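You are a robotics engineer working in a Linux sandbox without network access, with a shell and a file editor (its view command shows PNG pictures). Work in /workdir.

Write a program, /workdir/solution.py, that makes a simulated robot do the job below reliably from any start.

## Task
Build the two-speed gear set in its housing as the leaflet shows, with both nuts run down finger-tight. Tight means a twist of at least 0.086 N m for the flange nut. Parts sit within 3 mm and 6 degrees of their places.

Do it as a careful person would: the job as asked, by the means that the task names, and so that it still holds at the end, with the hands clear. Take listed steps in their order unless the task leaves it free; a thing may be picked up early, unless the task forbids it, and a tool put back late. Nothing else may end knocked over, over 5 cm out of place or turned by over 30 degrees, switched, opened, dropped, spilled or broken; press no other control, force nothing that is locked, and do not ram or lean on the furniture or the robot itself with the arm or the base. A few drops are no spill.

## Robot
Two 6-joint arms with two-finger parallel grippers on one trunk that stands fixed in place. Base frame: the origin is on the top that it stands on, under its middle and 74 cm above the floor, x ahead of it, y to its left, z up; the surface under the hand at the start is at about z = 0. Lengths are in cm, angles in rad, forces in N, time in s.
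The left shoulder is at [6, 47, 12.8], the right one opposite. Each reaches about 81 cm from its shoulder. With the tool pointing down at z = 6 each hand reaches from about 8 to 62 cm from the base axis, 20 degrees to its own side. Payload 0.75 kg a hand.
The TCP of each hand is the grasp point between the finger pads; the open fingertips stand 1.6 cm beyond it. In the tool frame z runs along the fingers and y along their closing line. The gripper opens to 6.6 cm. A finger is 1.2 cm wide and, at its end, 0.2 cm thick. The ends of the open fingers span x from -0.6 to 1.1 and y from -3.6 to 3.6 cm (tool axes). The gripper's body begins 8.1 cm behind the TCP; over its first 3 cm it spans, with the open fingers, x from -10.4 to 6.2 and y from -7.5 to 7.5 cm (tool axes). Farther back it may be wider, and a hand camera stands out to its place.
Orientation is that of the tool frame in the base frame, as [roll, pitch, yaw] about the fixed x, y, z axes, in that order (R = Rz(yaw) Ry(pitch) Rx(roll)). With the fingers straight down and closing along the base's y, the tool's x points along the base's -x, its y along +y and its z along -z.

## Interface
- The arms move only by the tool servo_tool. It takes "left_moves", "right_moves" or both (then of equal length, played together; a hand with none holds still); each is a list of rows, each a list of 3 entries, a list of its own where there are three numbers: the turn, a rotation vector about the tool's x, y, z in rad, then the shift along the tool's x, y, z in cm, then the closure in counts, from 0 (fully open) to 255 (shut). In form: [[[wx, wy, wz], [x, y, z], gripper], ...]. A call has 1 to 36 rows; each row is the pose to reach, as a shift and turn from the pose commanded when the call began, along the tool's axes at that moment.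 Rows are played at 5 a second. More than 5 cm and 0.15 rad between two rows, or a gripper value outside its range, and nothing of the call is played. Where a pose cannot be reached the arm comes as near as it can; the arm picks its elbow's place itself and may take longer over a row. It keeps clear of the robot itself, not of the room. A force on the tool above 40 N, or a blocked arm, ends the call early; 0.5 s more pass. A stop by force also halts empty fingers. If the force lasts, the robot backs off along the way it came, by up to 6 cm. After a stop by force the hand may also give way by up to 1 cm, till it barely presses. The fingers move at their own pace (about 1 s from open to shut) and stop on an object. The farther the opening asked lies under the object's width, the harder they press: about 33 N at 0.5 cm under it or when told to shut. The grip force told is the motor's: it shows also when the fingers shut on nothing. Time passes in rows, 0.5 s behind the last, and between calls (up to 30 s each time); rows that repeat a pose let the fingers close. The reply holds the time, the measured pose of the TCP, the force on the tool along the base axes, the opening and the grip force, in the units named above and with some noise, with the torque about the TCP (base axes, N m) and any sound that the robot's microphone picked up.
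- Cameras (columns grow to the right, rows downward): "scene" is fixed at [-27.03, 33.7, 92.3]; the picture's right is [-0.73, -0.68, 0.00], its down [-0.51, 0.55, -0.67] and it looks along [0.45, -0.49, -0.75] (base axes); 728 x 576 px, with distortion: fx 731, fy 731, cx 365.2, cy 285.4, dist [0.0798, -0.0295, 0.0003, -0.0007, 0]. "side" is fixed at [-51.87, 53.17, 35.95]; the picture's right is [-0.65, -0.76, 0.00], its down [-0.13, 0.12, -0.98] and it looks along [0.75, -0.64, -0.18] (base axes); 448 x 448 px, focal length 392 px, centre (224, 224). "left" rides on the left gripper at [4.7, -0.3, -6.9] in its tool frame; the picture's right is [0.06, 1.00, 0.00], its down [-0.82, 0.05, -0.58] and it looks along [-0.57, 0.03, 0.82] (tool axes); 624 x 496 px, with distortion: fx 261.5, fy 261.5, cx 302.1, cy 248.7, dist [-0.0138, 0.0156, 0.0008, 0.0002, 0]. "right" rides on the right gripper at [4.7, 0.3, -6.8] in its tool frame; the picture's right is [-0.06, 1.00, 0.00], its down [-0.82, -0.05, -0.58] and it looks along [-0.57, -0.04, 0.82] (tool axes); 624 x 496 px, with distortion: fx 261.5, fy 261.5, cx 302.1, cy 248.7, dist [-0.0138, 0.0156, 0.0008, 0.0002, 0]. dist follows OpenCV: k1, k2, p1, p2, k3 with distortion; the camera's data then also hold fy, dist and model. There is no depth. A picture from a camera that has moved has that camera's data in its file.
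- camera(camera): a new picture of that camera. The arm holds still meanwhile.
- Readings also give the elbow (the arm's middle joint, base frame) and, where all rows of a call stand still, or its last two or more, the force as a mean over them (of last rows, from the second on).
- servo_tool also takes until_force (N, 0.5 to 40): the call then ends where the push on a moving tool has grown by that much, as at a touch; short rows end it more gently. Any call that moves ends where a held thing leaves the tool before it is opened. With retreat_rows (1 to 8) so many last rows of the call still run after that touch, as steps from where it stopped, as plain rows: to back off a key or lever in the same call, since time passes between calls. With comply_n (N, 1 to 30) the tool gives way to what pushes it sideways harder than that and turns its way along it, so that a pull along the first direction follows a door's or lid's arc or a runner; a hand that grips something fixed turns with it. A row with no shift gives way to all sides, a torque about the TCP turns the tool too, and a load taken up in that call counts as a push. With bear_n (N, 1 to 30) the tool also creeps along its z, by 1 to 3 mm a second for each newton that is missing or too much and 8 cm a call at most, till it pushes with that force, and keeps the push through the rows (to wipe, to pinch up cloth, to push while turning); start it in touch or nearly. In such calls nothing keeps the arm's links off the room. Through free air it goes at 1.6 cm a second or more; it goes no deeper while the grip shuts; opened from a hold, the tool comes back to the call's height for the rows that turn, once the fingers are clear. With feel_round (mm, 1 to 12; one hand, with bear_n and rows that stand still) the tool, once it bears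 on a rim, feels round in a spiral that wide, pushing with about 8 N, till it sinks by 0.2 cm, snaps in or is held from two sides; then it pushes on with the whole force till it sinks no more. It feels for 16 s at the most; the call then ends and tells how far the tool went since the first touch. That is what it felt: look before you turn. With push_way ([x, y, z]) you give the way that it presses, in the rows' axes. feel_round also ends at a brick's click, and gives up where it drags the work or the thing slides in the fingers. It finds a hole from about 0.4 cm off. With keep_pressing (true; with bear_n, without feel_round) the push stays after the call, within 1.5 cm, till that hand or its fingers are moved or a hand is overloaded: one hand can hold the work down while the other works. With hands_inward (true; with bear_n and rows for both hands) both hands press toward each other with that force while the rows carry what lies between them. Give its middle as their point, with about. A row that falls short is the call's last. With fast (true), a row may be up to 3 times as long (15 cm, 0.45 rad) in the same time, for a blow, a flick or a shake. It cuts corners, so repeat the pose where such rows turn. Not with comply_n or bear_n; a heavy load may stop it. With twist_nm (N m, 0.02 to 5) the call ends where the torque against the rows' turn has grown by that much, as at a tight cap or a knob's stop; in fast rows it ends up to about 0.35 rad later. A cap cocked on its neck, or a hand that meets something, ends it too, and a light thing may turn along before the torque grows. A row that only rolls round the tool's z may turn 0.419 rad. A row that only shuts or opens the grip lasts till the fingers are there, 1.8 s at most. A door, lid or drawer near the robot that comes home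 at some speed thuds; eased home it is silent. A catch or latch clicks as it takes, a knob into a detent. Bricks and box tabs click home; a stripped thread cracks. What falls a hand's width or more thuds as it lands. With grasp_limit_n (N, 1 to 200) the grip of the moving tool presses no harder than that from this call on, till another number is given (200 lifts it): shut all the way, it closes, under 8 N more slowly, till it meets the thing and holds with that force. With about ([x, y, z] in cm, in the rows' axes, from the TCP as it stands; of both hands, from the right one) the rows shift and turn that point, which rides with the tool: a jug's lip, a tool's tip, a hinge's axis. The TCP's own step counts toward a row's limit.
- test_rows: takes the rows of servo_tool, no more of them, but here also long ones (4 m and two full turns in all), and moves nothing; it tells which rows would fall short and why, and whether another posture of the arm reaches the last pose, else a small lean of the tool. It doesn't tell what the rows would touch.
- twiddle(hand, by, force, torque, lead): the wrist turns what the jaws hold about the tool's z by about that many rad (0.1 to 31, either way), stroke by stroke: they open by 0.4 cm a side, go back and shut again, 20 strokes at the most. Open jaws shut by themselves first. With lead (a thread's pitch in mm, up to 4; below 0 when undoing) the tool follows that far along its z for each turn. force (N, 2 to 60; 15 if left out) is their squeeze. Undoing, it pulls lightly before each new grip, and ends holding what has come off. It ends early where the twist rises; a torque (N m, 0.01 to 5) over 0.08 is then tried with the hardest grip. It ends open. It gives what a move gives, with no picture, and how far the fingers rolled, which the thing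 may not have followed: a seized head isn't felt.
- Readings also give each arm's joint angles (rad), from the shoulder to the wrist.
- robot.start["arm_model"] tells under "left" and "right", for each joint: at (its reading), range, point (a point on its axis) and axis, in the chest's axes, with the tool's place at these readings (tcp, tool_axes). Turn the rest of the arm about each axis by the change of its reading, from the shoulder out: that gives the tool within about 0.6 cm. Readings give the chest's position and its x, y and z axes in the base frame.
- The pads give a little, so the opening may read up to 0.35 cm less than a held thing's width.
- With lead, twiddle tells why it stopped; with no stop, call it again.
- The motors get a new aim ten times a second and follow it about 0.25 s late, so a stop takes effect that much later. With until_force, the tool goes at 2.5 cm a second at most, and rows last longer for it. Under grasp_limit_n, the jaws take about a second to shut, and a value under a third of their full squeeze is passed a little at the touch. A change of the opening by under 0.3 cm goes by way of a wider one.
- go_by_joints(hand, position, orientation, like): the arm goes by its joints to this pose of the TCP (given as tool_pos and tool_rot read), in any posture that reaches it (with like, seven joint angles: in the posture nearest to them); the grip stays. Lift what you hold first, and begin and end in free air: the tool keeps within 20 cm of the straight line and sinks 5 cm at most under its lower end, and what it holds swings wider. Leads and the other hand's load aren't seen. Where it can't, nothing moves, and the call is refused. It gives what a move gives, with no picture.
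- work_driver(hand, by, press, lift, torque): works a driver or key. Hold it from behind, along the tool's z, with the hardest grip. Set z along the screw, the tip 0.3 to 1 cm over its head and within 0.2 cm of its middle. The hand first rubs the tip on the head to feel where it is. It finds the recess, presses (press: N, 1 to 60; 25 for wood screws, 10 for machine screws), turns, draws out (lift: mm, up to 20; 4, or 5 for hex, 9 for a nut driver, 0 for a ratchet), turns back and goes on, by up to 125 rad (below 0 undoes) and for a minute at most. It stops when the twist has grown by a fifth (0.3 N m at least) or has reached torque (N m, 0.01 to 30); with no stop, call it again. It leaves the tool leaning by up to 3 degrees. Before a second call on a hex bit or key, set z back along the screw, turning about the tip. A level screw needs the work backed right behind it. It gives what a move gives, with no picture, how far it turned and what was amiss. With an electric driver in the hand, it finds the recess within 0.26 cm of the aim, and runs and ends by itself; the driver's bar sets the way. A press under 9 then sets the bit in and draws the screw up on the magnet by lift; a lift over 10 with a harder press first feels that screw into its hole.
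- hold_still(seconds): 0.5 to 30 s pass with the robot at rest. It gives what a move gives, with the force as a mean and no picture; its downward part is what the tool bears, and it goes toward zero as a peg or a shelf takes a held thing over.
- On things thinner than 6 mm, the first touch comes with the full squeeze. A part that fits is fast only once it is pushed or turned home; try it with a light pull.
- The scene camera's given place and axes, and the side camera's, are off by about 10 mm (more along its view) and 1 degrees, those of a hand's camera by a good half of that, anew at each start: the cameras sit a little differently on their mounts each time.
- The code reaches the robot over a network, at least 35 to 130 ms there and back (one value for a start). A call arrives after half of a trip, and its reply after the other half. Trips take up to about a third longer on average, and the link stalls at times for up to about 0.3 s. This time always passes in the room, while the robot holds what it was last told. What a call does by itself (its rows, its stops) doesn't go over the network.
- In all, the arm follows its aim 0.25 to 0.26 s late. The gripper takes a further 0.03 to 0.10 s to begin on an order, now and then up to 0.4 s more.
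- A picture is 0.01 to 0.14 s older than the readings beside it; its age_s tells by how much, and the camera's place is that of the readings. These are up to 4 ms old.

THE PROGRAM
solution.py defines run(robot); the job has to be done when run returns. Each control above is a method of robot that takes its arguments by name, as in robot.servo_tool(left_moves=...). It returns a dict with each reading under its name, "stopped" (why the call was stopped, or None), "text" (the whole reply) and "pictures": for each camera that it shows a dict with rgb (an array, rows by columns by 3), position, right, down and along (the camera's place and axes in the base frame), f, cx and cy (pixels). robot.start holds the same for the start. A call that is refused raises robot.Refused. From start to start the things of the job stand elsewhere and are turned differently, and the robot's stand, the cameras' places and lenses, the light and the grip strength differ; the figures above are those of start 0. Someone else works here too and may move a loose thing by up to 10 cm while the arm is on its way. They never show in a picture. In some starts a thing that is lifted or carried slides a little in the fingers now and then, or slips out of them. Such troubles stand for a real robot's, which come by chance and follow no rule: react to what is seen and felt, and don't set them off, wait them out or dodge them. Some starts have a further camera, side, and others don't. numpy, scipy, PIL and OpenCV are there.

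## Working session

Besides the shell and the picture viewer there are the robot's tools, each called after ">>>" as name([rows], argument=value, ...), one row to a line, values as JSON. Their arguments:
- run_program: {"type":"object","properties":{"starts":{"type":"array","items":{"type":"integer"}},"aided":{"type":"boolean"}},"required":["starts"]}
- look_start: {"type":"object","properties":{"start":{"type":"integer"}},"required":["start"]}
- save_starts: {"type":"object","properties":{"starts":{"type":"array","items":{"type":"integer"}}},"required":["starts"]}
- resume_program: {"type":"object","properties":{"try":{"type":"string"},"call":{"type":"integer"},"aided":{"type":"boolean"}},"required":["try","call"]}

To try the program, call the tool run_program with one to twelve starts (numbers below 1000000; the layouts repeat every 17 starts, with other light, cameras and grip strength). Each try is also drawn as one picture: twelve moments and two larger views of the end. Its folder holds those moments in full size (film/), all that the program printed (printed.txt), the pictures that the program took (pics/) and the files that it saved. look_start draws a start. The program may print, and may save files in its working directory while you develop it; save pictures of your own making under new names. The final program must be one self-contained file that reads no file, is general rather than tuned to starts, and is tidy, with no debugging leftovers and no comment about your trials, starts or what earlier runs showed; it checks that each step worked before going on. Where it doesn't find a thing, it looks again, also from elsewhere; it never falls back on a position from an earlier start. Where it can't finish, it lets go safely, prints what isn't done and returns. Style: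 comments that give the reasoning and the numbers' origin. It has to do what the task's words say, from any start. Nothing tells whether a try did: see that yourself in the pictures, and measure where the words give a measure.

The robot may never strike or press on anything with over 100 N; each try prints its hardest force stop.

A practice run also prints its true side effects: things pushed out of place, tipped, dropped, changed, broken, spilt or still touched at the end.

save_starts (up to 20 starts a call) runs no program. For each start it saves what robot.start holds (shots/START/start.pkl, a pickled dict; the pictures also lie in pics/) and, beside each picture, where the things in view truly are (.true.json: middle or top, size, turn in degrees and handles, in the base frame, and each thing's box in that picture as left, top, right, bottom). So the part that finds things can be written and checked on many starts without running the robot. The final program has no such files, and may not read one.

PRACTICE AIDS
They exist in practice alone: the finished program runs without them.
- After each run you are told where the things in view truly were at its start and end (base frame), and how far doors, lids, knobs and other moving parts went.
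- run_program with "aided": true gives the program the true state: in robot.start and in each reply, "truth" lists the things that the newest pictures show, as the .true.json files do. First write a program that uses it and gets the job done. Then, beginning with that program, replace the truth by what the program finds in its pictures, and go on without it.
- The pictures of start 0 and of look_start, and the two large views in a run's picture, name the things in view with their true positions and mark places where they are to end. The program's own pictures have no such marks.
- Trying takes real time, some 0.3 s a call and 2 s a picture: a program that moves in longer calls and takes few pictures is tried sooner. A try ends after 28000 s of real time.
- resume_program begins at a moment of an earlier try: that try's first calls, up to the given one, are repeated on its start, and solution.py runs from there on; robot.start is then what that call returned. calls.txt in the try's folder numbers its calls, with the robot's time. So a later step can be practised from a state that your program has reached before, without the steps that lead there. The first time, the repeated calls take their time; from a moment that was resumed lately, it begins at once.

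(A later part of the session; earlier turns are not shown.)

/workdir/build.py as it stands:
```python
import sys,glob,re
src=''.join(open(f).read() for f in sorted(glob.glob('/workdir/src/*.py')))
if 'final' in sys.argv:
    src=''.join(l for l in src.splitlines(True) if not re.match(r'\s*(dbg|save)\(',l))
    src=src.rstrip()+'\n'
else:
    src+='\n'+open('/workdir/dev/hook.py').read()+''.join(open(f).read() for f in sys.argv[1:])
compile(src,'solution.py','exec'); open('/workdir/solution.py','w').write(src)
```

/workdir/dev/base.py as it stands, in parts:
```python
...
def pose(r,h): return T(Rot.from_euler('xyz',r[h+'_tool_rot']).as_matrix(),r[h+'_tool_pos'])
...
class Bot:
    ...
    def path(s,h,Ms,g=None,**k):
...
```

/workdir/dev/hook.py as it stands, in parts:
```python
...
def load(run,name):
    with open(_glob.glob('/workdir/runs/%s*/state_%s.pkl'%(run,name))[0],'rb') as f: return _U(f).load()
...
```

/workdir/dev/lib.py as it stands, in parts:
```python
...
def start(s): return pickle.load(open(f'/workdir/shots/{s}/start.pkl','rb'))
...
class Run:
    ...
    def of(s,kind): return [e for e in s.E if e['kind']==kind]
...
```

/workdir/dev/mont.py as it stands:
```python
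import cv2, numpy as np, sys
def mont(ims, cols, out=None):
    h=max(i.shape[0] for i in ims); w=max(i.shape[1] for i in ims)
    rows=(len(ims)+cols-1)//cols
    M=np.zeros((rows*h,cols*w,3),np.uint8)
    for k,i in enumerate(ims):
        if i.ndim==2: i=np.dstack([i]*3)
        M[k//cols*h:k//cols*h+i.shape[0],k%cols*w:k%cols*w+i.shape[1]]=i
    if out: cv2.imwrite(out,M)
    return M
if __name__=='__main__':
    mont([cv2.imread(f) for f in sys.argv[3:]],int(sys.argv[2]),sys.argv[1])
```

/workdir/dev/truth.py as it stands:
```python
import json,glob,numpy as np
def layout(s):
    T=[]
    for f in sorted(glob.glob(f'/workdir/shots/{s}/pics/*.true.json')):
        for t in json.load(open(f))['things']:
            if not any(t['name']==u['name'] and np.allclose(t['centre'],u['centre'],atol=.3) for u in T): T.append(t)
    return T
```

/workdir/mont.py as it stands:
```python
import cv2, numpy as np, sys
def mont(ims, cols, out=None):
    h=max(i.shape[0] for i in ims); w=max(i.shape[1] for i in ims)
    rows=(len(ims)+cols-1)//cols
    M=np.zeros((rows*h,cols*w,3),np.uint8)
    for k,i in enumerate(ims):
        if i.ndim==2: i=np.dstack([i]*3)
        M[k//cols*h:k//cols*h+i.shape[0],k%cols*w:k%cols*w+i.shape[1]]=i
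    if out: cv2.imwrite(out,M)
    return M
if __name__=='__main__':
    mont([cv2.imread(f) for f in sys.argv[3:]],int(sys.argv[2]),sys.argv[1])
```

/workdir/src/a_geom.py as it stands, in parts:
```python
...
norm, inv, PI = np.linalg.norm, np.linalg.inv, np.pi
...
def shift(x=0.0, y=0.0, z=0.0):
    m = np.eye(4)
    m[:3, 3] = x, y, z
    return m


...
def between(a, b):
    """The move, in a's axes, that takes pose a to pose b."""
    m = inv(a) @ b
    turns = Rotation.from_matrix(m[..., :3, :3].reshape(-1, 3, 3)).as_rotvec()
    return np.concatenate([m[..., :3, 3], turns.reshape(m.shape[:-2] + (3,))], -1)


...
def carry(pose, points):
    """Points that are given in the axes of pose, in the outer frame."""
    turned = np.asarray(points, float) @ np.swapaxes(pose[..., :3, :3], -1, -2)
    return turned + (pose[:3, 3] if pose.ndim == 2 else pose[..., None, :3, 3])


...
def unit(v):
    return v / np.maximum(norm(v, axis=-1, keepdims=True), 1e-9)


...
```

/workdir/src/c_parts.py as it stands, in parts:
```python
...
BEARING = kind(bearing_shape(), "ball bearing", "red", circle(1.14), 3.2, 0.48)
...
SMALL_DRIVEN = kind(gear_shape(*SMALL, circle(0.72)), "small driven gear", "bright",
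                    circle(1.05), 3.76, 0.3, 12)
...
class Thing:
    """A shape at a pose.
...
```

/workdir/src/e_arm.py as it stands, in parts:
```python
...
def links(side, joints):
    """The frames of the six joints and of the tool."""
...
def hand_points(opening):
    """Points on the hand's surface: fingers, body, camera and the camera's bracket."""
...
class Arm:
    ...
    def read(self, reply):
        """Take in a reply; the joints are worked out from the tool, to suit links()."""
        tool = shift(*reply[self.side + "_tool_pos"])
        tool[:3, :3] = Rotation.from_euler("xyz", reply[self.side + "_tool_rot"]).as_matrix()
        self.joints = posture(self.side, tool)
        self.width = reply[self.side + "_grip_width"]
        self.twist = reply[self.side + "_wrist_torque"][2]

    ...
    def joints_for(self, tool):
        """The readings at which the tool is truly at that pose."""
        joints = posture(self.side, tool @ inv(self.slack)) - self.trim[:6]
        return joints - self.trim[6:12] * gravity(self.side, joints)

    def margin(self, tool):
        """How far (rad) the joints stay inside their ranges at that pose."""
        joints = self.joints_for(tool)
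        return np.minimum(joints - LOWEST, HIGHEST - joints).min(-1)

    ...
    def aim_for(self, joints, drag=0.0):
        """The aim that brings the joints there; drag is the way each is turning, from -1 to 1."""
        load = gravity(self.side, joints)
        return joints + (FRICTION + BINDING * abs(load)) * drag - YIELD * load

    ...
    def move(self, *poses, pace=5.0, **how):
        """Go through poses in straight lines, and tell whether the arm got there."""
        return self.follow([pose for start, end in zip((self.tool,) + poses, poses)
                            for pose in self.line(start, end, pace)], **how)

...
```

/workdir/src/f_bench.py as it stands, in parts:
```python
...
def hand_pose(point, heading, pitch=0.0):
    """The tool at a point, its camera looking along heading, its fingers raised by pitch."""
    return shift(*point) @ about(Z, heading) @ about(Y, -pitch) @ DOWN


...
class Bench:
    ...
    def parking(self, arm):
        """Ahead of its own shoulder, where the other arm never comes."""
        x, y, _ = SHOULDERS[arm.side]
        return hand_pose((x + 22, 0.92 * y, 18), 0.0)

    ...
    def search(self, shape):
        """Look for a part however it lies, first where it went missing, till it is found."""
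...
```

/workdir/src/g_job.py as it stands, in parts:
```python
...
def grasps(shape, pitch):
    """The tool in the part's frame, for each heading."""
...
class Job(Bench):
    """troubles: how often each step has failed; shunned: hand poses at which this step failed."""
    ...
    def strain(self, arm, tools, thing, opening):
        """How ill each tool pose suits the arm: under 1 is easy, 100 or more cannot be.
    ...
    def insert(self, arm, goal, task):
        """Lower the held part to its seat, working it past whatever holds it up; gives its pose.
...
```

```bash
cd /workdir && W=260 ./lg 039_start130 | sed -n '/STATE 14/,$p' | head -70; W=260 ./lg 039_start133 | sed -n '/STATE 11/,$p' | head -70; grep -rn "test_rows" --include=*.py . | head
```

```text
[347 582s] STATE 14
[347 582s] RELAY 3.497 3.079 0.722 left [22.0 20.0] 0.0 0.45
[347 582s] fly left [6.4 5.4 6.3] room 1.244 z 19.679 3
[349 598s] examine [(0.72, 156, ([-0.03, -0.07, 0.19, -0. , 0. , -0. ]))]
[350 600s] >> servo_tool ["left hand out of reach, approached as far as the arm can: row 3 (row 3: the arm would meet the robot's body; short by 0.7 cm and 0.0 rad)"]
[350 600s] TROUBLE the hand was stopped on its way down to the ball bearing ['ball bearing [31.0, -2.1] z[1.9, 2.9] tilt0 yaw150.0', 'ball bearing [31.0, 2.1] z[1.9, 2.9] tilt0 yaw-12.0', 'ball bearing [5.9, 4.2] z[0.0, 1.0] tilt0 yaw-67.0', 'ball bearing [31.
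[350 600s] RELAY 4.659 4.241 0.72 left [22.0 20.0] 0.0 0.45
[350 600s] fly left [6.4 5.3 6.5] room 1.089 z 5.534 3
[352 613s] examine [(0.71, 156, ([ 0.02, 0. , 0. , 0. , -0. , -0. ]))]
[353 614s] >> servo_tool ["left hand out of reach, approached as far as the arm can: row 3 (row 3: the arm would meet the robot's body; short by 0.4 cm and 0.0 rad)"]
[353 614s] TROUBLE the hand was stopped on its way down to the ball bearing ['ball bearing [31.0, -2.1] z[1.9, 2.9] tilt0 yaw150.0', 'ball bearing [31.0, 2.1] z[1.9, 2.9] tilt0 yaw-12.0', 'ball bearing [5.9, 4.2] z[0.0, 1.0] tilt0 yaw-67.0', 'ball bearing [31.
[353 614s] RELAY 5.602 5.184 0.72 left [22.0 20.0] 0.0 0.45
[353 614s] fly left [6.4 5.3 6.5] room 1.131 z 19.54 3
[354 623s] >> servo_tool ["left hand out of reach, approached as far as the arm can: row 1 (row 1: the arm would meet the robot's body; short by 1.4 cm and 0.017 rad)"]
[354 623s] TROUBLE the left arm was stopped on its way ['ball bearing [31.0, -2.1] z[1.9, 2.9] tilt0 yaw150.0', 'ball bearing [31.0, 2.1] z[1.9, 2.9] tilt0 yaw-12.0', 'ball bearing [5.9, 4.2] z[0.0, 1.0] tilt0 yaw-67.0', 'ball bearing [31.0, 2.1] z[9.0, 10.0] 
[354 623s] RELAY 6.602 6.184 0.72 left [22.0 20.0] 0.0 0.45
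[354 623s] fly left [6.4 5.3 6.5] room 1.027 z 19.538 3
[356 637s] examine [(0.83, 156, ([-0.01, -0. , -0.01, -0. , 0. , 0. ]))]
[357 639s] >> servo_tool ["left hand out of reach, approached as far as the arm can: row 4 (row 4: the arm would meet the robot's body; short by 0.7 cm and 0.0 rad)"]
[357 639s] TROUBLE the hand was stopped on its way down to the ball bearing ['ball bearing [31.0, -2.1] z[1.9, 2.9] tilt0 yaw150.0', 'ball bearing [31.0, 2.1] z[1.9, 2.9] tilt0 yaw-12.0', 'ball bearing [5.9, 4.2] z[0.0, 1.0] tilt0 yaw-67.0', 'ball bearing [31.
[357 639s] RELAY 7.621 7.203 0.72 left [22.0 20.0] 0.0 0.45
[357 639s] fly left [6.4 5.3 6.4] room 1.091 z 5.532 3
[358 647s] >> servo_tool ["left hand out of reach, approached as far as the arm can: row 1 (row 1: the arm would meet the robot's body; short by 1.0 cm and 0.017 rad)"]
[358 647s] TROUBLE the left arm was stopped on its way ['ball bearing [31.0, -2.1] z[1.9, 2.9] tilt0 yaw150.0', 'ball bearing [31.0, 2.1] z[1.9, 2.9] tilt0 yaw-12.0', 'ball bearing [5.9, 4.2] z[0.0, 1.0] tilt0 yaw-67.0', 'ball bearing [31.0, 2.1] z[9.0, 10.0] 
[358 647s] RELAY 8.621 8.203 0.72 left [22.0 20.0] 0.0 0.45
[358 647s] fly left [6.4 5.3 6.4] room 1.167 z 19.538 3
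[359 654s] >> servo_tool ["left hand out of reach, approached as far as the arm can: row 1 (row 1: the arm would meet the robot's body; short by 1.5 cm and 0.017 rad)"]
[359 654s] TROUBLE the left arm was stopped on its way ['ball bearing [31.0, -2.1] z[1.9, 2.9] tilt0 yaw150.0', 'ball bearing [31.0, 2.1] z[1.9, 2.9] tilt0 yaw-12.0', 'ball bearing [5.9, 4.2] z[0.0, 1.0] tilt0 yaw-67.0', 'ball bearing [31.0, 2.1] z[9.0, 10.0] 
[359 654s] RELAY 9.621 9.203 0.72 left [22.0 20.0] 0.0 0.45
[359 654s] fly left [6.4 5.3 6.4] room 1.141 z 19.541 3
[361 668s] examine [(0.74, 156, ([-0.02, 0.02, -0.01, 0. , 0. , 0. ]))]
[362 670s] >> servo_tool ["left hand out of reach, approached as far as the arm can: row 3 (row 3: the arm would meet the robot's body; short by 0.9 cm and 0.0 rad)"]
[362 670s] TROUBLE the hand was stopped on its way down to the ball bearing ['ball bearing [31.0, -2.1] z[1.9, 2.9] tilt0 yaw150.0', 'ball bearing [31.0, 2.1] z[1.9, 2.9] tilt0 yaw-12.0', 'ball bearing [5.9, 4.2] z[0.0, 1.0] tilt0 yaw-67.0', 'ball bearing [31.
[362 670s] GIVEUP Trouble('the hand was stopped on its way down to the ball bearing')
[362 670s] fly left [28.0 43.2 18.0] room 1.175 z 7.528 3
[363 676s] fly right [28.0 -43.2 18.0] room 5.0 z 18.004 2
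[305 501s] STATE 11
[305 501s] RELAY 4.429 0.252 0.721 left [14.0 4.0] 0.0 0.0
[305 501s] fly right [28.0 -43.2 18.0] room 2.269 z 13.7 2
[306 508s] fly left [10.9 19.8 7.0] room 3.841 z 17.717 2
[308 511s] examine [(0.77, 143, ([-0.12, -0.49, -0.04, -0. , -0. , -0. ]))]
[310 513s] examine [(0.85, 135, ([-0.07, -0.05, -0.03, -0. , 0. , 0. ]))]
[310 513s] grasp off [-1.8 -0.7 0.4 1.6 1.2 -2.0]
[311 514s] gripped 3.7 [-0.5 -1.5 -0.4 -0.6 3.4 0.0]
[312 516s] bring 2.163 [1.2 -1.5 0.4 0.5 -3.2 -0.1] 3.7
[312 516s] fly left [14.0 4.0 3.5] room 3.216 z 6.036 2
[314 521s] bring -0.4 [-0.4 -0.8 5.1 -4.1 2.5 0.1] 3.7
[316 524s] STEP small driven gear right 0.725 pitch 0.0 place 75.764
[316 524s] fly left [28.0 43.2 18.0] room 2.711 z 5.7 2
[317 527s] fly right [14.7 5.0 6.9] room 3.271 z 17.988 2
[319 530s] examine []
[319 530s] GONE
[319 530s] fly right [13.3 -0.8 15.4] room 1.699 z 7.019 2
[321 532s] found small driven gear [5.0 3.9 0.2] 0.813
[321 532s] RELAY 6.734 4.271 0.721 left [14.0 4.0] 0.0 0.45
[321 532s] fly right [28.0 -43.2 18.0] room 1.978 z 15.43 2
[322 543s] fly left [6.6 4.8 6.7] room 1.063 z 17.903 3
[324 549s] examine [(0.69, 124, ([-0.38, -0.31, -0.04, -0. , 0. , -0.01]))]
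[326 551s] examine [(0.77, 135, ([-0.03, -0.04, -0.11, -0. , -0. , 0. ]))]
[326 551s] grasp off [-0.9 -0.8 -0.3 2.3 2.6 -3.9]
[327 553s] gripped 3.7 [0.9 -0.5 0.2 -0.6 3.4 5.9]
[328 553s] >> servo_tool ["left hand out of reach, approached as far as the arm can: row 1 (row 1: the arm would meet the robot's body; short by 0.3 cm and 0.0 rad)"]
[328 553s] bring 2.286 [-0.2 0.4 -21.9 3.0 0.4 1.7] 3.7
[328 553s] TROUBLE the left arm was stopped with the small driven gear ['small driven gear [5.1, 3.9] z[0.0, 1.4] tilt0 yaw-59.0']
[328 553s] fly left [22.6 31.4 3.4] room 0.0 z 11.894 3
[329 556s] >> servo_tool ["left hand out of reach, approached as far as the arm can: row 1 (row 1: the arm would meet the robot's body; short by 2.4 cm and 0.017 rad)"]
[329 556s] TROUBLE the left arm was stopped on its way ['small driven gear [5.1, 3.8] z[0.1, 1.5] tilt0 yaw-59.0']
[329 556s] fly left [22.6 31.4 3.4] room -0.014 z 9.893 3
[330 559s] >> servo_tool ["left hand out of reach, approached as far as the arm can: row 1 (row 1: the arm would meet the robot's body; short by 2.1 cm and 0.017 rad)"]
[330 559s] TROUBLE the left arm was stopped on its way ['small driven gear [5.1, 3.8] z[0.1, 1.5] tilt0 yaw-59.0']
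[330 559s] fly left [22.6 31.4 3.4] room -0.036 z 9.893 3
[331 562s] >> servo_tool ["left hand out of reach, approached as far as the arm can: row 1 (row 1: the arm would meet the robot's body; short by 2.0 cm and 0.017 rad)"]
[331 562s] TROUBLE the left arm was stopped on its way ['small driven gear [5.1, 3.8] z[0.2, 1.6] tilt0 yaw-59.0']
[331 562s] fly left [22.6 31.4 3.4] room -0.03 z 9.891 3
[332 564s] >> servo_tool ["left hand out of reach, approached as far as the arm can: row 1 (row 1: the arm would meet the robot's body; short by 2.0 cm and 0.017 rad)"]
[332 564s] TROUBLE the left arm was stopped on its way ['small driven gear [5.1, 3.8] z[0.2, 1.6] tilt0 yaw-59.0']
[332 564s] fly left [22.6 31.4 3.4] room -0.033 z 9.891 3
[333 567s] >> servo_tool ["left hand out of reach, approached as far as the arm can: row 1 (row 1: the arm would meet the robot's body; short by 2.1 cm and 0.017 rad)"]
[333 567s] TROUBLE the left arm was stopped on its way ['small driven gear [5.1, 3.7] z[0.3, 1.7] tilt0 yaw-59.0']
[333 567s] fly left [22.6 31.4 3.4] room -0.04 z 9.891 3
[334 570s] >> servo_tool ["left hand out of reach, approached as far as the arm can: row 1 (row 1: the arm would meet the robot's body; short by 1.9 cm and 0.017 rad)"]
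[334 570s] TROUBLE the left arm was stopped on its way ['small driven gear [5.1, 3.7] z[0.3, 1.7] tilt0 yaw-59.0']
[334 570s] GIVEUP Trouble('the left arm was stopped on its way')
[334 570s] fly left [22.6 31.4 3.4] room -0.038 z 9.891 3
[335 573s] >> servo_tool ["left hand out of reach, approached as far as the arm can: row 1 (row 1: the arm would meet the robot's body; short by 2.0 cm and 0.017 rad)"]
[337 575s] fly left [28.0 43.2 18.0] room -0.027 z 5.536 3
[338 576s] >> servo_tool ["left hand out of reach, approached as far as the arm can: row 1 (row 1: the arm would meet the robot's body; short by 1.4 cm and 0.017 rad)"]
[339 577s] fly left [28.0 43.2 18.0] room -0.03 z 5.535 3
[340 579s] >> servo_tool ["left hand out of reach, approached as far as the arm can: row 1 (row 1: the arm would meet the robot's body; short by 0.8 cm and 0.017 rad)"]
./runs/004_start5/solution.py:8:    print(robot.test_rows(left_moves=[[[0,0,0],[0,0,0],0],[[0,0,0],[-50,0,0],0]]))
./runs/004_start22/solution.py:8:    print(robot.test_rows(left_moves=[[[0,0,0],[0,0,0],0],[[0,0,0],[-50,0,0],0]]))
```

```bash
cd /workdir && cat > x.py <<'EOF'
def dev_run(robot):
    job=Job(robot); arm=job.arms[0]
    for a in job.arms: a.move(job.parking(a))
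    arm.move(hand_pose((18,14,12),-1.2,0.2))
    cur=links('left',arm.aim)[-1]
    def rows(poses): return [[m[3:].tolist(),m[:3].tolist(),0] for m in between(cur,np.array(poses))]
    for h in (-1.2,-2.4,0.3):
        t=_time.time()
        r=robot.r.test_rows(left_moves=rows([hand_pose((d*.8,d*.6,4),h,0.0) for d in np.arange(18,3,-1)]))
        print(_time.time()-t,{k:v for k,v in r.items() if k!='pictures'})
    r=robot.r.test_rows(left_moves=rows([hand_pose((4,3,4),h,0.0)]))
    print({k:v for k,v in r.items() if k!='pictures'})
    print(robot.start['arm_model'].keys(), robot.start.keys())
EOF
python build.py x.py; cat runs/004_start5/printed.txt | cut -c1-1500 | head
```

```text
{'stopped': None, 'text': 'left hand would fall short: row 2 (row 2: the arm is stretched; short by 23.3 cm and 0.0 rad; no clear posture reaches the last pose from here)', 'left hand would fall short': 'row 2 (row 2: the arm is stretched; short by 23.3 cm and 0.0 rad; no clear posture reaches the last pose from here)', 'truth': [{'name': 'ball bearing', 'centre': [17.1, 8.7, 0.5], 'size': [3.2, 3.2, 1.0], 'yaw': -171.0, 'tilt': 0, 'foot_top_z': [0.0, 1.0]}, {'name': 'ball bearing', 'centre': [13.1, 26.2, 0.5], 'size': [3.2, 3.2, 1.0], 'yaw': 141.0, 'tilt': 0, 'foot_top_z': [0.0, 1.0]}, {'name': 'ball bearing', 'centre': [14.1, 16.4, 0.5], 'size': [3.2, 3.2, 1.0], 'yaw': 95.0, 'tilt': 0, 'foot_top_z': [0.0, 1.0]}, {'name': 'ball bearing', 'centre': [42.3, 7.3, 0.5], 'size': [3.2, 3.2, 1.0], 'yaw': -108.0, 'tilt': 0, 'foot_top_z': [0.0, 1.0]}, {'name': 'input shaft', 'centre': [41.0, 27.5, 5.0], 'size': [2.0, 2.0, 8.2], 'yaw': -25.0, 'tilt': 0, 'foot_top_z': [0.9, 9.1]}, {'name': 'output shaft', 'centre': [41.0, 22.5, 5.0], 'size': [2.0, 2.0, 8.2], 'yaw': -12.0, 'tilt': 0, 'foot_top_z': [0.9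, 9.1]}, {'name': 'small drive gear', 'centre': [35.0, 33.7, 0.7], 'size': [3.8, 3.8, 1.4], 'yaw': 50.0, 'tilt': 0, 'foot_top_z': [0.0, 1.4]}, {'name': 'large driven gear', 'centre': [12.8, -6.6, 0.7], 'size': [5.4, 5.4, 1.4], 'yaw': 169.0, 'tilt': 0, 'foot_top_z': [0.0, 1.4]}, {'name': 'large drive gear', 'centre': [31.2, -18.7, 0.7], 'size': [5.4, 5.4, 1.4], 'yaw': -22.0, 'tilt': 0, 'foot
0 6.6 0.0
60 5.0 0.1
120 3.5 0.1
180 1.9 0.2
230 0.6 0.0
255 0.0 17.7
0 6.6 0.1
60 5.0 0.2
120 3.5 0.0
```

>>> run_program(starts=[130], aided=true)

```text
start 130: the program ran to its end; ended at 10 s after 11 calls; force stops 0; side effects: none; picture: runs/040_start130/film.png
truly, at the start (base frame, cm): ball bearing middle [29.5, 23.8, 0.5], turned -164.0 degrees; ball bearing middle [19.6, 22.0, 0.5], turned -163.0 degrees; ball bearing middle [12.7, 6.1, 0.5], turned -67.0 degrees; ball bearing middle [41.9, 0.0, 0.5], turned -100.0 degrees; input shaft middle [41.0, 27.5, 5.0], turned -25.0 degrees; output shaft middle [41.0, 22.5, 5.0], turned -12.0 degrees; small drive gear middle [49.0, 19.4, 0.7], turned -120.0 degrees; large driven gear middle [22.4, -20.2, 0.7], turned -177.0 degrees; large drive gear middle [32.8, -23.9, 0.7], turned -52.0 degrees; small driven gear middle [50.6, 4.8, 0.7], turned 58.0 degrees; spacer sleeve middle [20.7, 12.1, 1.0], turned -59.0 degrees; grooved shift collar middle [43.1, -7.6, 1.0], turned -113.0 degrees; shift fork middle [23.5, -33.7, 1.2], turned -23.0 degrees; shift rail middle [41.0, 17.5, 3.8], turned 92.0 degrees; bearing plate middle [43.2, -26.4, 0.5], turned -92.0 degrees; flange nut middle [19.9, 7.0, 0.5], turned -170.0 degrees
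truly, at the end (base frame, cm): ball bearing middle [29.5, 23.8, 0.5], turned -164.0 degrees; ball bearing middle [19.6, 22.0, 0.5], turned -163.0 degrees; ball bearing middle [12.7, 6.1, 0.5], turned -67.0 degrees; ball bearing middle [41.9, 0.0, 0.5], turned -100.0 degrees; input shaft middle [41.0, 27.5, 5.0], turned -25.0 degrees; output shaft middle [41.0, 22.5, 5.0], turned -12.0 degrees; small drive gear middle [49.0, 19.4, 0.7], turned -120.0 degrees; large driven gear middle [22.4, -20.2, 0.7], turned -177.0 degrees; large drive gear middle [32.8, -23.9, 0.7], turned -52.0 degrees; small driven gear middle [50.6, 4.8, 0.7], turned 58.0 degrees; spacer sleeve middle [20.7, 12.1, 1.0], turned -59.0 degrees; grooved shift collar middle [43.1, -7.6, 1.0], turned -113.0 degrees; shift fork middle [23.5, -33.7, 1.2], turned -23.0 degrees; shift rail middle [41.0, 17.5, 3.8], turned 92.0 degrees; bearing plate middle [43.2, -26.4, 0.5], turned -92.0 degrees; flange nut middle [19.9, 7.0, 0.5], turned -170.0 degrees
aw': -164.0, 'tilt': 0, 'foot_top_z': [0.0, 1.0]}, {'name': 'ball bearing', 'centre': [19.6, 22.0, 0.5], 'size': [3.2, 3.2, 1.0], 'yaw': -163.0, 'tilt': 0, 'foot_top_z': [0.0, 1.0]}, {'name': 'ball bearing', 'centre': [12.7, 6.1, 0.5], 'size': [3.2, 3.2, 1.0], 'yaw': -67.0, 'tilt': 0, 'foot_top_z': [0.0, 1.0]}, {'name': 'ball bearing', 'centre': [41.9, 0.0, 0.5], 'size': [3.2, 3.2, 1.0], 'yaw': -100.0, 'tilt': 0, 'foot_top_z': [0.0, 1.0]}, {'name': 'input shaft', 'centre': [41.0, 27.5, 5.0], 'size': [2.0, 2.0, 8.2], 'yaw': -25.0, 'tilt': 0, 'foot_top_z': [0.9, 9.1]}, {'name': 'output shaft', 'centre': [41.0, 22.5, 5.0], 'size': [2.0, 2.0, 8.2], 'yaw': -12.0, 'tilt': 0, 'foot_top_z': [0.9, 9.1]}, {'name': 'small drive gear', 'centre': [49.0, 19.4, 0.7], 'size':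 [3.8, 3.8, 1.4], 'yaw': -120.0, 'tilt': 0, 'foot_top_z': [0.0, 1.4]}, {'name': 'large driven gear', 'centre': [22.4, -20.2, 0.7], 'size': [5.4, 5.4, 1.4], 'yaw': -177.0, 'tilt': 0, 'foot_top_z': [0.0, 1.4]}, {'name': 'large drive gear', 'centre': [32.8, -23.9, 0.7], 'size': [5.4, 5.4, 1.4], 'yaw': -52.0, 'tilt': 0, 'foot_top_z': [0.0, 1.4]}, {'name': 'small driven gear', 'centre': [50.6, 4.8, 0.7], 'size': [3.8, 3.8, 1.4], 'yaw': 58.0, 'tilt': 0, 'foot_top_z': [0.0, 1.4]}, {'name': 'spacer sleeve', 'centre': [20.7, 12.1, 1.0], 'size': [2.2, 2.2, 2.0], 'yaw': -59.0, 'tilt': 0, 'foot_top_z': [0.0, 2.0]}, {'name': 'grooved shift collar', 'centre': [43.1, -7.6, 1.0], 'size': [3.2, 3.2, 2.0], 'yaw': -113.0, 'tilt': 0, 'foot_top_z': [0.0, 2.0]}, {'name': 'shift fork', 'centre': [23.5, -33.7, 1.2], 'size': [6.6, 3.7, 2.4], 'yaw': -23.0, 'tilt': 0, 'foot_top_z': [0.0, 2.4]}, {'name': 'shift rail', 'centre': [41.0, 17.5, 3.8], 'size': [0.8, 0.8, 6.8], 'yaw': 92.0, 'tilt': 0, 'foot_top_z': [0.4, 7.2]}, {'name': 'bearing plate', 'centre': [43.2, -26.4, 0.5], 'size': [18.4, 6.9, 1.0], 'yaw': -92.0, 'tilt': 0, 'foot_top_z': [0.0, 1.0]}, {'name': 'flange nut', 'centre': [19.9, 7.0, 0.5], 'size': [2.1, 2.1, 1.0], 'yaw': -170.0, 'tilt': 0, 'foot_top_z': [0.0, 1.0]}]}
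dict_keys(['left', 'right']) dict_keys(['stopped', 'text', 'time_s', 'left_tool_pos', 'left_tool_rot', 'left_force', 'left_wrist_torque', 'left_grip_width', 'left_grip_force', 'left_joint angles', 'left_elbow', 'right_tool_pos', 'right_tool_rot', 'right_force', 'right_wrist_torque', 'right_grip_width', 'right_grip_force', 'right_joint angles', 'right_elbow', 'chest position', 'chest axes', 'truth', 'pictures', 'arm_model'])
calls 7 sim 9.8 real 6 cpu 1
```

```bash
cd /workdir && sed "s/'truth'.*//" runs/040_start130/printed.txt | cut -c1-900
```

```text
0.16401410102844238 {'stopped': None, 'text': "left hand would fall short: row 10, 11, 12, 13, 14, 15 (row 10: the arm would meet the robot's body; short by 1.0 cm and 0.0 rad; no clear posture reaches the last pose from here)", 'left hand would fall short': "row 10, 11, 12, 13, 14, 15 (row 10: the arm would meet the robot's body; short by 1.0 cm and 0.0 rad; no clear posture reaches the last pose from here)", 
0.179032564163208 {'stopped': None, 'text': "left hand would fall short: row 8, 9, 10, 11, 12, 13, 14, 15 (row 8: the arm would meet the robot's body; short by 0.8 cm and 0.0 rad; no clear posture reaches the last pose from here)", 'left hand would fall short': "row 8, 9, 10, 11, 12, 13, 14, 15 (row 8: the arm would meet the robot's body; short by 0.8 cm and 0.0 rad; no clear posture reaches the last pose from here)", 
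0.14287471771240234 {'stopped': None, 'text': "left hand would fall short: row 12, 13, 14, 15 (row 12: the arm would meet the robot's body; short by 0.4 cm and 0.0 rad; no clear posture reaches the last pose from here)", 'left hand would fall short': "row 12, 13, 14, 15 (row 12: the arm would meet the robot's body; short by 0.4 cm and 0.0 rad; no clear posture reaches the last pose from here)", 
{'stopped': None, 'text': "left hand would fall short: row 1 (row 1: the arm would meet the robot's body; short by 2.8 cm and 0.209 rad; no clear posture reaches the last pose from here)", 'left hand would fall short': "row 1 (row 1: the arm would meet the robot's body; short by 2.8 cm and 0.209 rad; no clear posture reaches the last pose from here)", 
dict_keys(['left', 'right']) dict_keys(['stopped', 'text', 'time_s', 'left_tool_pos', 'left_tool_rot', 'left_force', 'left_wrist_torque', 'left_grip_width', 'left_grip_force', 'left_joint angles', 'left_elbow', 'right_tool_pos', 'right_tool_rot', 'right_force', 'right_wrist_torque', 'right_grip_width', 'right_grip_force', 'right_joint angles', 'right_elbow', 'chest position', 'chest axes', 
calls 7 sim 9.8 real 6 cpu 1
```

View /workdir/start0/pics/000_side.png

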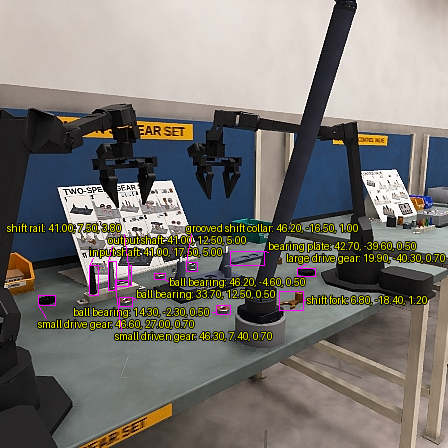

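```bash
cd /workdir && cat > x.py <<'EOF'
import re
def dev_run(robot):
    job=Job(robot); out=[]; rng=np.random.default_rng(int(abs(robot.start['left_tool_pos'][0])*100))
    for a in job.arms: a.move(job.parking(a))
    for arm,sg in zip(job.arms,(1,-1)):
        arm.move(hand_pose((18,14*sg,12),-1.2*sg,0.2))
        cur=links(arm.side,arm.aim)[-1]
        def rows(poses): return [[m[3:].tolist(),m[:3].tolist(),0] for m in between(cur,np.array(poses))]
        n=0
        while n<250:
            a=rng.uniform(-0.6,1.8)*sg; z=rng.choice([2.2,2.2,5,9,14]); h=rng.uniform(-PI,PI); p=rng.uniform(-.5,.65)
            poses=np.array([hand_pose((d*np.cos(a),d*np.sin(a),z),h,p) for d in np.arange(24,3,-1)])
            ok=arm.margin(poses)>0
            if not ok[:14].all(): continue
            poses=poses[:np.argmin(np.r_[ok,False])]
            n+=1
            try: t=robot.r.test_rows(**{arm.side+'_moves':rows(poses)})['text']
            except robot.Refused as e: t='REF '+str(e)
            out.append((arm.side,poses,t))
        arm.move(job.parking(arm))
    _pk.dump(out,open('map.pkl','wb'))
EOF
python build.py x.py
```

```text
(no output)
```

>>> run_program(starts=[130,133])

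```text
start 130: the program ran to its end; ended at 79 s after 510 calls; force stops 0; side effects: none; picture: runs/041_start130/film.png
truly, at the start (base frame, cm): ball bearing middle [29.5, 23.8, 0.5], turned -164.0 degrees; ball bearing middle [19.6, 22.0, 0.5], turned -163.0 degrees; ball bearing middle [12.7, 6.1, 0.5], turned -67.0 degrees; ball bearing middle [41.9, 0.0, 0.5], turned -100.0 degrees; input shaft middle [41.0, 27.5, 5.0], turned -25.0 degrees; output shaft middle [41.0, 22.5, 5.0], turned -12.0 degrees; small drive gear middle [49.0, 19.4, 0.7], turned -120.0 degrees; large driven gear middle [22.4, -20.2, 0.7], turned -177.0 degrees; large drive gear middle [32.8, -23.9, 0.7], turned -52.0 degrees; small driven gear middle [50.6, 4.8, 0.7], turned 58.0 degrees; spacer sleeve middle [20.7, 12.1, 1.0], turned -59.0 degrees; grooved shift collar middle [43.1, -7.6, 1.0], turned -113.0 degrees; shift fork middle [23.5, -33.7, 1.2], turned -23.0 degrees; shift rail middle [41.0, 17.5, 3.8], turned 92.0 degrees; bearing plate middle [43.2, -26.4, 0.5], turned -92.0 degrees; flange nut middle [19.9, 7.0, 0.5], turned -170.0 degrees
truly, at the end (base frame, cm): ball bearing middle [29.5, 23.8, 0.5], turned -164.0 degrees; ball bearing middle [19.6, 22.0, 0.5], turned -163.0 degrees; ball bearing middle [12.7, 6.1, 0.5], turned -67.0 degrees; ball bearing middle [41.9, 0.0, 0.5], turned -100.0 degrees; input shaft middle [41.0, 27.5, 5.0], turned -25.0 degrees; output shaft middle [41.0, 22.5, 5.0], turned -12.0 degrees; small drive gear middle [49.0, 19.4, 0.7], turned -120.0 degrees; large driven gear middle [22.4, -20.2, 0.7], turned -177.0 degrees; large drive gear middle [32.8, -23.9, 0.7], turned -52.0 degrees; small driven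 gear middle [50.6, 4.8, 0.7], turned 58.0 degrees; spacer sleeve middle [20.7, 12.1, 1.0], turned -59.0 degrees; grooved shift collar middle [43.1, -7.6, 1.0], turned -113.0 degrees; shift fork middle [23.5, -33.7, 1.2], turned -23.0 degrees; shift rail middle [41.0, 17.5, 3.8], turned 92.0 degrees; bearing plate middle [43.2, -26.4, 0.5], turned -92.0 degrees; flange nut middle [19.9, 7.0, 0.5], turned -170.0 degrees
calls 10 sim 79.2 real 102 cpu 2

start 133: the program ran to its end; ended at 37 s after 510 calls; force stops 0; side effects: none; picture: runs/041_start133/film.png
truly, at the start (base frame, cm): ball bearing middle [41.9, 29.7, 0.5], turned 125.0 degrees; ball bearing middle [47.6, 23.5, 0.5], turned 155.0 degrees; ball bearing middle [6.8, 11.5, 0.5], turned -169.0 degrees; ball bearing middle [23.7, 22.5, 0.5], turned 164.0 degrees; input shaft middle [41.0, 17.5, 5.0], turned -25.0 degrees; output shaft middle [41.0, 12.5, 5.0], turned -12.0 degrees; small drive gear middle [19.6, 4.2, 0.7], turned -109.0 degrees; large driven gear middle [16.2, -29.0, 0.7], turned -53.0 degrees; large drive gear middle [21.1, -4.0, 0.7], turned 47.0 degrees; small driven gear middle [11.2, 20.6, 0.7], turned -121.0 degrees; spacer sleeve middle [44.3, -16.4, 1.0], turned 118.0 degrees; grooved shift collar middle [28.6, -41.3, 1.0], turned -12.0 degrees; shift fork middle [45.5, -25.8, 1.2], turned -27.0 degrees; shift rail middle [41.0, 7.5, 3.8], turned 92.0 degrees; bearing plate middle [57.0, -40.2, 0.5], turned 5.0 degrees; flange nut middle [34.6, 9.6, 0.5], turned -89.0 degrees
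truly, at the end (base frame, cm): ball bearing middle [41.9, 29.7, 0.5], turned 125.0 degrees; ball bearing middle [47.6, 23.5, 0.5], turned 155.0 degrees; ball bearing middle [6.8, 11.5, 0.5], turned -169.0 degrees; ball bearing middle [23.7, 22.5, 0.5], turned 164.0 degrees; input shaft middle [41.0, 17.5, 5.0], turned -25.0 degrees; output shaft middle [41.0, 12.5, 5.0], turned -12.0 degrees; small drive gear middle [19.6, 4.2, 0.7], turned -109.0 degrees; large driven gear middle [16.2, -29.0, 0.7], turned -53.0 degrees; large drive gear middle [21.1, -4.0, 0.7], turned 47.0 degrees; small driven gear middle [11.2, 20.6, 0.7], turned -121.0 degrees; spacer sleeve middle [44.3, -16.4, 1.0], turned 118.0 degrees; grooved shift collar middle [28.6, -41.3, 1.0], turned -12.0 degrees; shift fork middle [45.5, -25.8, 1.2], turned -27.0 degrees; shift rail middle [41.0, 7.5, 3.8], turned 92.0 degrees; bearing plate middle [57.0, -40.2, 0.5], turned 5.0 degrees; flange nut middle [34.6, 9.6, 0.5], turned -89.0 degrees
calls 10 sim 37.1 real 88 cpu 2
```

```bash
cd /workdir && cat > /tmp/fitpost.py <<'EOF'
import sys,pickle,re,collections
sys.path.insert(0,'dev')
exec(''.join(open(f'src/{n}.py').read() for n in ('a_geom','b_shape','c_parts','d_view','e_arm')))
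np.set_printoptions(precision=2,suppress=True,linewidth=190)
D=[]
why=collections.Counter()
for r in ('041_start130','041_start133'):
    for side,poses,t in pickle.load(open(f'runs/{r}/map.pkl','rb')):
        m=re.search(r'\(row (\d+): ([^;]*); short by ([\d.]+) cm and ([\d.]+)',t)
        why[m.group(2) if m else t[:40]]+=1
        if m and 'body' in m.group(2) and int(m.group(1))>1:
            k=int(m.group(1))-1; p=poses[k].copy(); p[:2,3]+=unit(p[:2,3])*min(float(m.group(3)),1)
            D.append((r,side,p))
print(why,len(D))
P=np.array([p for _,_,p in D]); H=hand_points(6.6)
pts=carry(P,H)
rad=norm(pts[...,:2],axis=-1); k=rad.argmin(1)
near=pts[np.arange(len(P)),k]
print('min radius of hand points at the limit',np.percentile(rad.min(1),[0,5,25,50,75,95,100]))
for lo in range(0,32,3):
    s=(near[:,2]>=lo)&(near[:,2]<lo+3)
    if s.any(): print(lo,s.sum(),np.percentile(rad.min(1)[s],[0,10,50,90,100]))
for name,s in (('finger',H[k,2]>-6),('body',(H[k,2]<-6)&(abs(H[k,0])<2.6)),('cam',(H[k,2]<-6)&(H[k,0]>2.9)),('bracket',H[k,0]<-3.9)):
    print(name,s.sum(),np.percentile(rad.min(1)[s],[0,10,50,90,100]))
pickle.dump(D,open('/tmp/D.pkl','wb'))
EOF
python /tmp/fitpost.py
```

```text
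Counter({"the arm would meet the robot's body": 923, 'every row is in reach': 64, 'joint 6 at its end (1 is at the shoulder)': 13}) 921
min radius of hand points at the limit [0.   0.3  0.79 1.79 2.88 4.29 6.15]
0 2 [5.16 5.17 5.2  5.24 5.24]
3 1 [5.44 5.44 5.44 5.44 5.44]
6 74 [1.65 1.94 3.49 4.98 6.15]
9 206 [0.39 1.35 2.61 4.09 5.3 ]
12 211 [0.2  0.57 1.98 3.32 5.19]
15 194 [0.05 0.28 0.97 2.74 4.73]
18 127 [0.07 0.28 0.79 2.83 4.65]
21 63 [0.   0.35 0.9  2.78 4.51]
24 30 [0.19 0.38 0.78 2.02 2.69]
27 10 [0.2  0.37 0.71 1.01 1.8 ]
30 3 [0.64 0.7  0.93 2.23 2.56]
finger 157 [0.05 0.29 2.04 4.72 5.48]
body 350 [0.08 0.53 2.08 3.48 4.8 ]
cam 119 [0.2  0.51 2.   3.27 6.15]
bracket 295 [0.   0.38 1.08 3.2  4.73]
```

```bash
cd /workdir && cat > /tmp/fit2.py <<'EOF'
import sys,pickle,re,collections
exec(''.join(open(f'src/{n}.py').read() for n in ('a_geom','b_shape','c_parts','d_view','e_arm')))
np.set_printoptions(precision=2,suppress=True,linewidth=190)
D=pickle.load(open('/tmp/D.pkl','rb'))
P=np.array([p for _,_,p in D]); H=hand_points(6.6); pts=carry(P,H)
def dist(v):
    x0,r0,h0,x1,y1,lx,ly,r1=v
    a=norm(pts[...,:2]-[x0,0],axis=-1)-r0; b=pts[...,2]-h0
    foot=np.where((a>0)&(b>0),np.hypot(a,b),np.maximum(a,b))
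    d=unit(np.array([lx,ly,1.])); q=pts-[x1,y1,0]
    post=norm(q-(q@d)[...,None]*d,axis=-1)-r1
    return foot,post
def res(v): return np.minimum(*dist(v)).min(1)
r=least_squares(res,[0,5,6,0,0,-.3,0,4],loss='soft_l1',f_scale=0.3)
e=res(r.x); print(r.x,np.percentile(e,[0,2,10,25,50,75,90,98,100]))
f,p=dist(r.x); k=np.minimum(f,p).argmin(1); isf=f.min(1)<p.min(1)
for name,s in (('finger',H[k,2]>-6),('body',(H[k,2]<-6)&(abs(H[k,0])<2.6)),('cam',(H[k,2]<-6)&(H[k,0]>2.9)),('bracket',H[k,0]<-3.9)):
  for n2,s2 in (('foot',isf),('post',~isf)):
    if (s&s2).any(): print(name,n2,(s&s2).sum(),np.percentile(e[s&s2],[0,10,50,90,100]))
EOF
python /tmp/fit2.py
cat > /tmp/st.py <<'EOF'
import sys; sys.path.insert(0,'dev'); exec(open('dev/lib.py').read())
for name,call in (('039_start130',350),('039_start133',328)):
    R=Run(name)
    for e in R.of('play'):
        if e['call']==call:
            rd=links(e['side'],e['joints'])[-1]; am=links(e['side'],e['aim'])[-1]
            print(name,'true',e['tool'][:3,3],'read',rd[:3,3],'aim',am[:3,3],'z axis',e['tool'][:3,2],'x',e['tool'][:3,0],e['joints'])
EOF
python /tmp/st.py
```

```text
[-0.17  5.15  5.86  5.69  0.33 -0.27 -0.01  0.58] [-1.59 -0.74 -0.43 -0.22 -0.01  0.21  0.77  1.81  3.32]
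finger foot 337 [-0.91 -0.48  0.01  0.32  1.59]
finger post 132 [-0.56 -0.47 -0.21  0.61  2.32]
body post 154 [-0.52 -0.36 -0.04  1.1   2.89]
cam foot 22 [-1.59 -1.22 -0.6   0.52  1.46]
cam post 65 [-0.53 -0.38 -0.09  0.81  2.56]
bracket foot 6 [-0.53 -0.37  0.25  1.37  1.96]
bracket post 205 [-0.55 -0.32  0.08  1.2   3.32]
039_start130 true [6.059 4.87  4.593] read [6.3  3.72 4.85] aim [5.863 3.399 2.557] z axis [-0.302 -0.307 -0.902] x [-0.636 -0.64   0.431] [-1.412  0.228  1.986 -0.554  0.671 -1.793]
039_start133 true [5.331 4.088 1.989] read [5.31 3.51 1.86] aim [5.461 2.713 5.708] z axis [-0.375 -0.21  -0.903] x [-0.779 -0.456  0.43 ] [-1.413  0.36   1.884 -0.551  0.801 -1.539]
```

```bash
cd /workdir && cat > x.py <<'EOF'
import re
def dev_run(robot):
    out=[]
    job=Job(robot)
    for a in job.arms: a.move(job.parking(a))
    live=job.arms[0]
    live.move(hand_pose((10,8,8),-2.4,0.3))
    cur=links('left',live.aim)[-1]
    for run,k,shape,at in (('039_start130',14,BEARING,(5.9,4.2)),('039_start133',11,SMALL_DRIVEN,(5.05,3.9))):
        old=load(run,k); arm=old.arms[0]; arm.slack=np.eye(4)
        thing=Thing(shape,shift(*at)); old.loose=[]
        cl=round(255*(1-(shape.width+1.6)/6.6))
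        for pitch in (-.45,-.3,-.15,0,.15,.3,.45,.6,.78):
            G=(thing.pose@grasps(shape,pitch)); G=G[::max(len(G)//24,1)]
            st=old.strain(arm,G,thing,shape.width+1.6); line=''
            for g,s in zip(G,st):
                if arm.margin(g)<0: line+='   .  '; continue
                aims=[links('left',arm.aim_for(arm.joints_for(p)))[-1] for p in (shift(5,4,3)@g,g)]
                t=robot.r.test_rows(left_moves=[[m[3:].tolist(),m[:3].tolist(),cl] for m in between(cur,np.array(aims))])['text']
                m=re.search(r'\(row (\d+): ([^;]*); short by ([\d.]+) cm and ([\d.]+)',t)
                line+=('%5.1f'%float(m.group(3)) if m and 'body' in m.group(2) else '   ok' if not m else '    j')+('*' if s<100 else ' ')
            print('%5.2f'%pitch,line)
EOF
python build.py x.py
```

```text
(no output)
```

>>> run_program(starts=[130], aided=true)

```text
start 130: the program ran to its end; ended at 46 s after 295 calls; force stops 0; side effects: none; picture: runs/042_start130/film.png
truly, at the start (base frame, cm): ball bearing middle [29.5, 23.8, 0.5], turned -164.0 degrees; ball bearing middle [19.6, 22.0, 0.5], turned -163.0 degrees; ball bearing middle [12.7, 6.1, 0.5], turned -67.0 degrees; ball bearing middle [41.9, 0.0, 0.5], turned -100.0 degrees; input shaft middle [41.0, 27.5, 5.0], turned -25.0 degrees; output shaft middle [41.0, 22.5, 5.0], turned -12.0 degrees; small drive gear middle [49.0, 19.4, 0.7], turned -120.0 degrees; large driven gear middle [22.4, -20.2, 0.7], turned -177.0 degrees; large drive gear middle [32.8, -23.9, 0.7], turned -52.0 degrees; small driven gear middle [50.6, 4.8, 0.7], turned 58.0 degrees; spacer sleeve middle [20.7, 12.1, 1.0], turned -59.0 degrees; grooved shift collar middle [43.1, -7.6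, 1.0], turned -113.0 degrees; shift fork middle [23.5, -33.7, 1.2], turned -23.0 degrees; shift rail middle [41.0, 17.5, 3.8], turned 92.0 degrees; bearing plate middle [43.2, -26.4, 0.5], turned -92.0 degrees; flange nut middle [19.9, 7.0, 0.5], turned -170.0 degrees
truly, at the end (base frame, cm): ball bearing middle [29.5, 23.8, 0.5], turned -164.0 degrees; ball bearing middle [19.6, 22.0, 0.5], turned -163.0 degrees; ball bearing middle [12.7, 6.1, 0.5], turned -67.0 degrees; ball bearing middle [41.9, 0.0, 0.5], turned -100.0 degrees; input shaft middle [41.0, 27.5, 5.0], turned -25.0 degrees; output shaft middle [41.0, 22.5, 5.0], turned -12.0 degrees; small drive gear middle [49.0, 19.4, 0.7], turned -120.0 degrees; large driven gear middle [22.4, -20.2, 0.7], turned -177.0 degrees; large drive gear middle [32.8, -23.9, 0.7], turned -52.0 degrees; small driven gear middle [50.6, 4.8, 0.7], turned 58.0 degrees; spacer sleeve middle [20.7, 12.1, 1.0], turned -59.0 degrees; grooved shift collar middle [43.1, -7.6, 1.0], turned -113.0 degrees; shift fork middle [23.5, -33.7, 1.2], turned -23.0 degrees; shift rail middle [41.0, 17.5, 3.8], turned 92.0 degrees; bearing plate middle [43.2, -26.4, 0.5], turned -92.0 degrees; flange nut middle [19.9, 7.0, 0.5], turned -170.0 degrees
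-0.45    ok*   ok*   ok*    j*    j*    j    .    3.8   4.1   4.6   5.1   6.3   5.6   1.5   1.6   1.5   4.5   5.8   5.3   4.3   3.7   3.1   2.4   1.5 
-0.30    ok    ok    ok     j     j     j    .    3.8   4.0   4.4   5.0   5.2   4.0   1.0   1.0   0.9   3.6   4.9   4.9   4.2   3.7   3.3   2.7   1.6 
-0.15   0.6    ok    ok     j     j     j    .    3.9   3.8   4.1   4.5   4.0   2.5   7.0   0.3   7.3   2.7   3.9   4.5   4.0   3.9   3.8   3.0   2.2 
 0.00   1.5   0.9   1.1     j     j     j    .    4.0   3.8   3.9   3.8   2.7   1.4   5.3   5.4   5.0   2.2   3.1   3.6   3.9   3.9   3.9   3.5   2.7 
 0.15   2.3   2.6   2.8     j     j     j    .     .    3.6   3.8   3.2   2.1   1.3   3.0   2.9   2.6   1.7   2.8   3.4   3.8   4.0   4.1   4.0   3.6 
 0.30   3.8   3.9   4.5     j     j    .     .     .    3.6   3.4   2.7   1.3    ok   0.4    ok   0.3   1.1   2.3   3.1   3.6   4.1   4.4   4.7   4.9 
 0.45   5.3   4.8   6.0     j     j    .     .     .    3.6   3.3   2.4   0.7    ok    ok    ok    ok   0.6   1.8    .    3.7   4.2   4.6   4.9   5.9 
 0.60   6.5   6.6   0.2     j     j    .     .     .    3.6   3.3   2.0   0.4    ok    ok    ok*   ok*   ok    .     .     .    4.3   4.9   5.0   6.7 
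 0.78   0.5   0.8   1.0     j     j    .     .     .    3.8   3.4   2.6   0.7    ok    ok*   ok*   ok*   ok*   .     .     .    4.3   5.0   5.4   7.2 
-0.45   0.9    ok*    j    .    4.6   5.7   6.2   1.7   5.1   6.1   4.3   3.2 
-0.30   1.2    ok     j    .    4.5   5.6   4.7   1.3   4.0   5.6   4.3   3.5 
-0.15   1.8    ok     j    .    4.3   5.3   3.5   0.7   3.0   4.9   4.4   3.8 
 0.00   2.4   1.8     j    .    4.2   4.7   2.3   6.6   2.5   4.4   4.4   4.2 
 0.15   3.3   3.7     j    .    4.2   3.9   1.7   3.9   2.0   3.9   4.5   4.9 
 0.30   4.5   5.2     j    .    4.0   3.6   1.0   1.5   1.4   3.7   4.5   5.3 
 0.45   6.0   6.6     j    .    4.2   3.3   0.7    ok   1.1   3.5   4.8   5.6 
 0.60   0.4   0.3     j    .    4.2   3.0    ok    ok   0.5    .    5.0   5.6 
 0.78   0.5   1.0   0.8    .    4.4   3.2   0.4    ok*   ok    .    5.2   5.8 
calls 7 sim 10.8 real 48 cpu 2
```

```bash
cd /workdir && cat runs/042_start130/printed.txt | cut -c1-250
```

```text
-0.45    ok*   ok*   ok*    j*    j*    j    .    3.8   4.1   4.6   5.1   6.3   5.6   1.5   1.6   1.5   4.5   5.8   5.3   4.3   3.7   3.1   2.4   1.5 
-0.30    ok    ok    ok     j     j     j    .    3.8   4.0   4.4   5.0   5.2   4.0   1.0   1.0   0.9   3.6   4.9   4.9   4.2   3.7   3.3   2.7   1.6 
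-0.15   0.6    ok    ok     j     j     j    .    3.9   3.8   4.1   4.5   4.0   2.5   7.0   0.3   7.3   2.7   3.9   4.5   4.0   3.9   3.8   3.0   2.2 
 0.00   1.5   0.9   1.1     j     j     j    .    4.0   3.8   3.9   3.8   2.7   1.4   5.3   5.4   5.0   2.2   3.1   3.6   3.9   3.9   3.9   3.5   2.7 
 0.15   2.3   2.6   2.8     j     j     j    .     .    3.6   3.8   3.2   2.1   1.3   3.0   2.9   2.6   1.7   2.8   3.4   3.8   4.0   4.1   4.0   3.6 
 0.30   3.8   3.9   4.5     j     j    .     .     .    3.6   3.4   2.7   1.3    ok   0.4    ok   0.3   1.1   2.3   3.1   3.6   4.1   4.4   4.7   4.9 
 0.45   5.3   4.8   6.0     j     j    .     .     .    3.6   3.3   2.4   0.7    ok    ok    ok    ok   0.6   1.8    .    3.7   4.2   4.6   4.9   5.9 
 0.60   6.5   6.6   0.2     j     j    .     .     .    3.6   3.3   2.0   0.4    ok    ok    ok*   ok*   ok    .     .     .    4.3   4.9   5.0   6.7 
 0.78   0.5   0.8   1.0     j     j    .     .     .    3.8   3.4   2.6   0.7    ok    ok*   ok*   ok*   ok*   .     .     .    4.3   5.0   5.4   7.2 
-0.45   0.9    ok*    j    .    4.6   5.7   6.2   1.7   5.1   6.1   4.3   3.2 
-0.30   1.2    ok     j    .    4.5   5.6   4.7   1.3   4.0   5.6   4.3   3.5 
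-0.15   1.8    ok     j    .    4.3   5.3   3.5   0.7   3.0   4.9   4.4   3.8 
 0.00   2.4   1.8     j    .    4.2   4.7   2.3   6.6   2.5   4.4   4.4   4.2 
 0.15   3.3   3.7     j    .    4.2   3.9   1.7   3.9   2.0   3.9   4.5   4.9 
 0.30   4.5   5.2     j    .    4.0   3.6   1.0   1.5   1.4   3.7   4.5   5.3 
 0.45   6.0   6.6     j    .    4.2   3.3   0.7    ok   1.1   3.5   4.8   5.6 
 0.60   0.4   0.3     j    .    4.2   3.0    ok    ok   0.5    .    5.0   5.6 
 0.78   0.5   1.0   0.8    .    4.4   3.2   0.4    ok*   ok    .    5.2   5.8 
calls 7 sim 10.8 real 48 cpu 2
```

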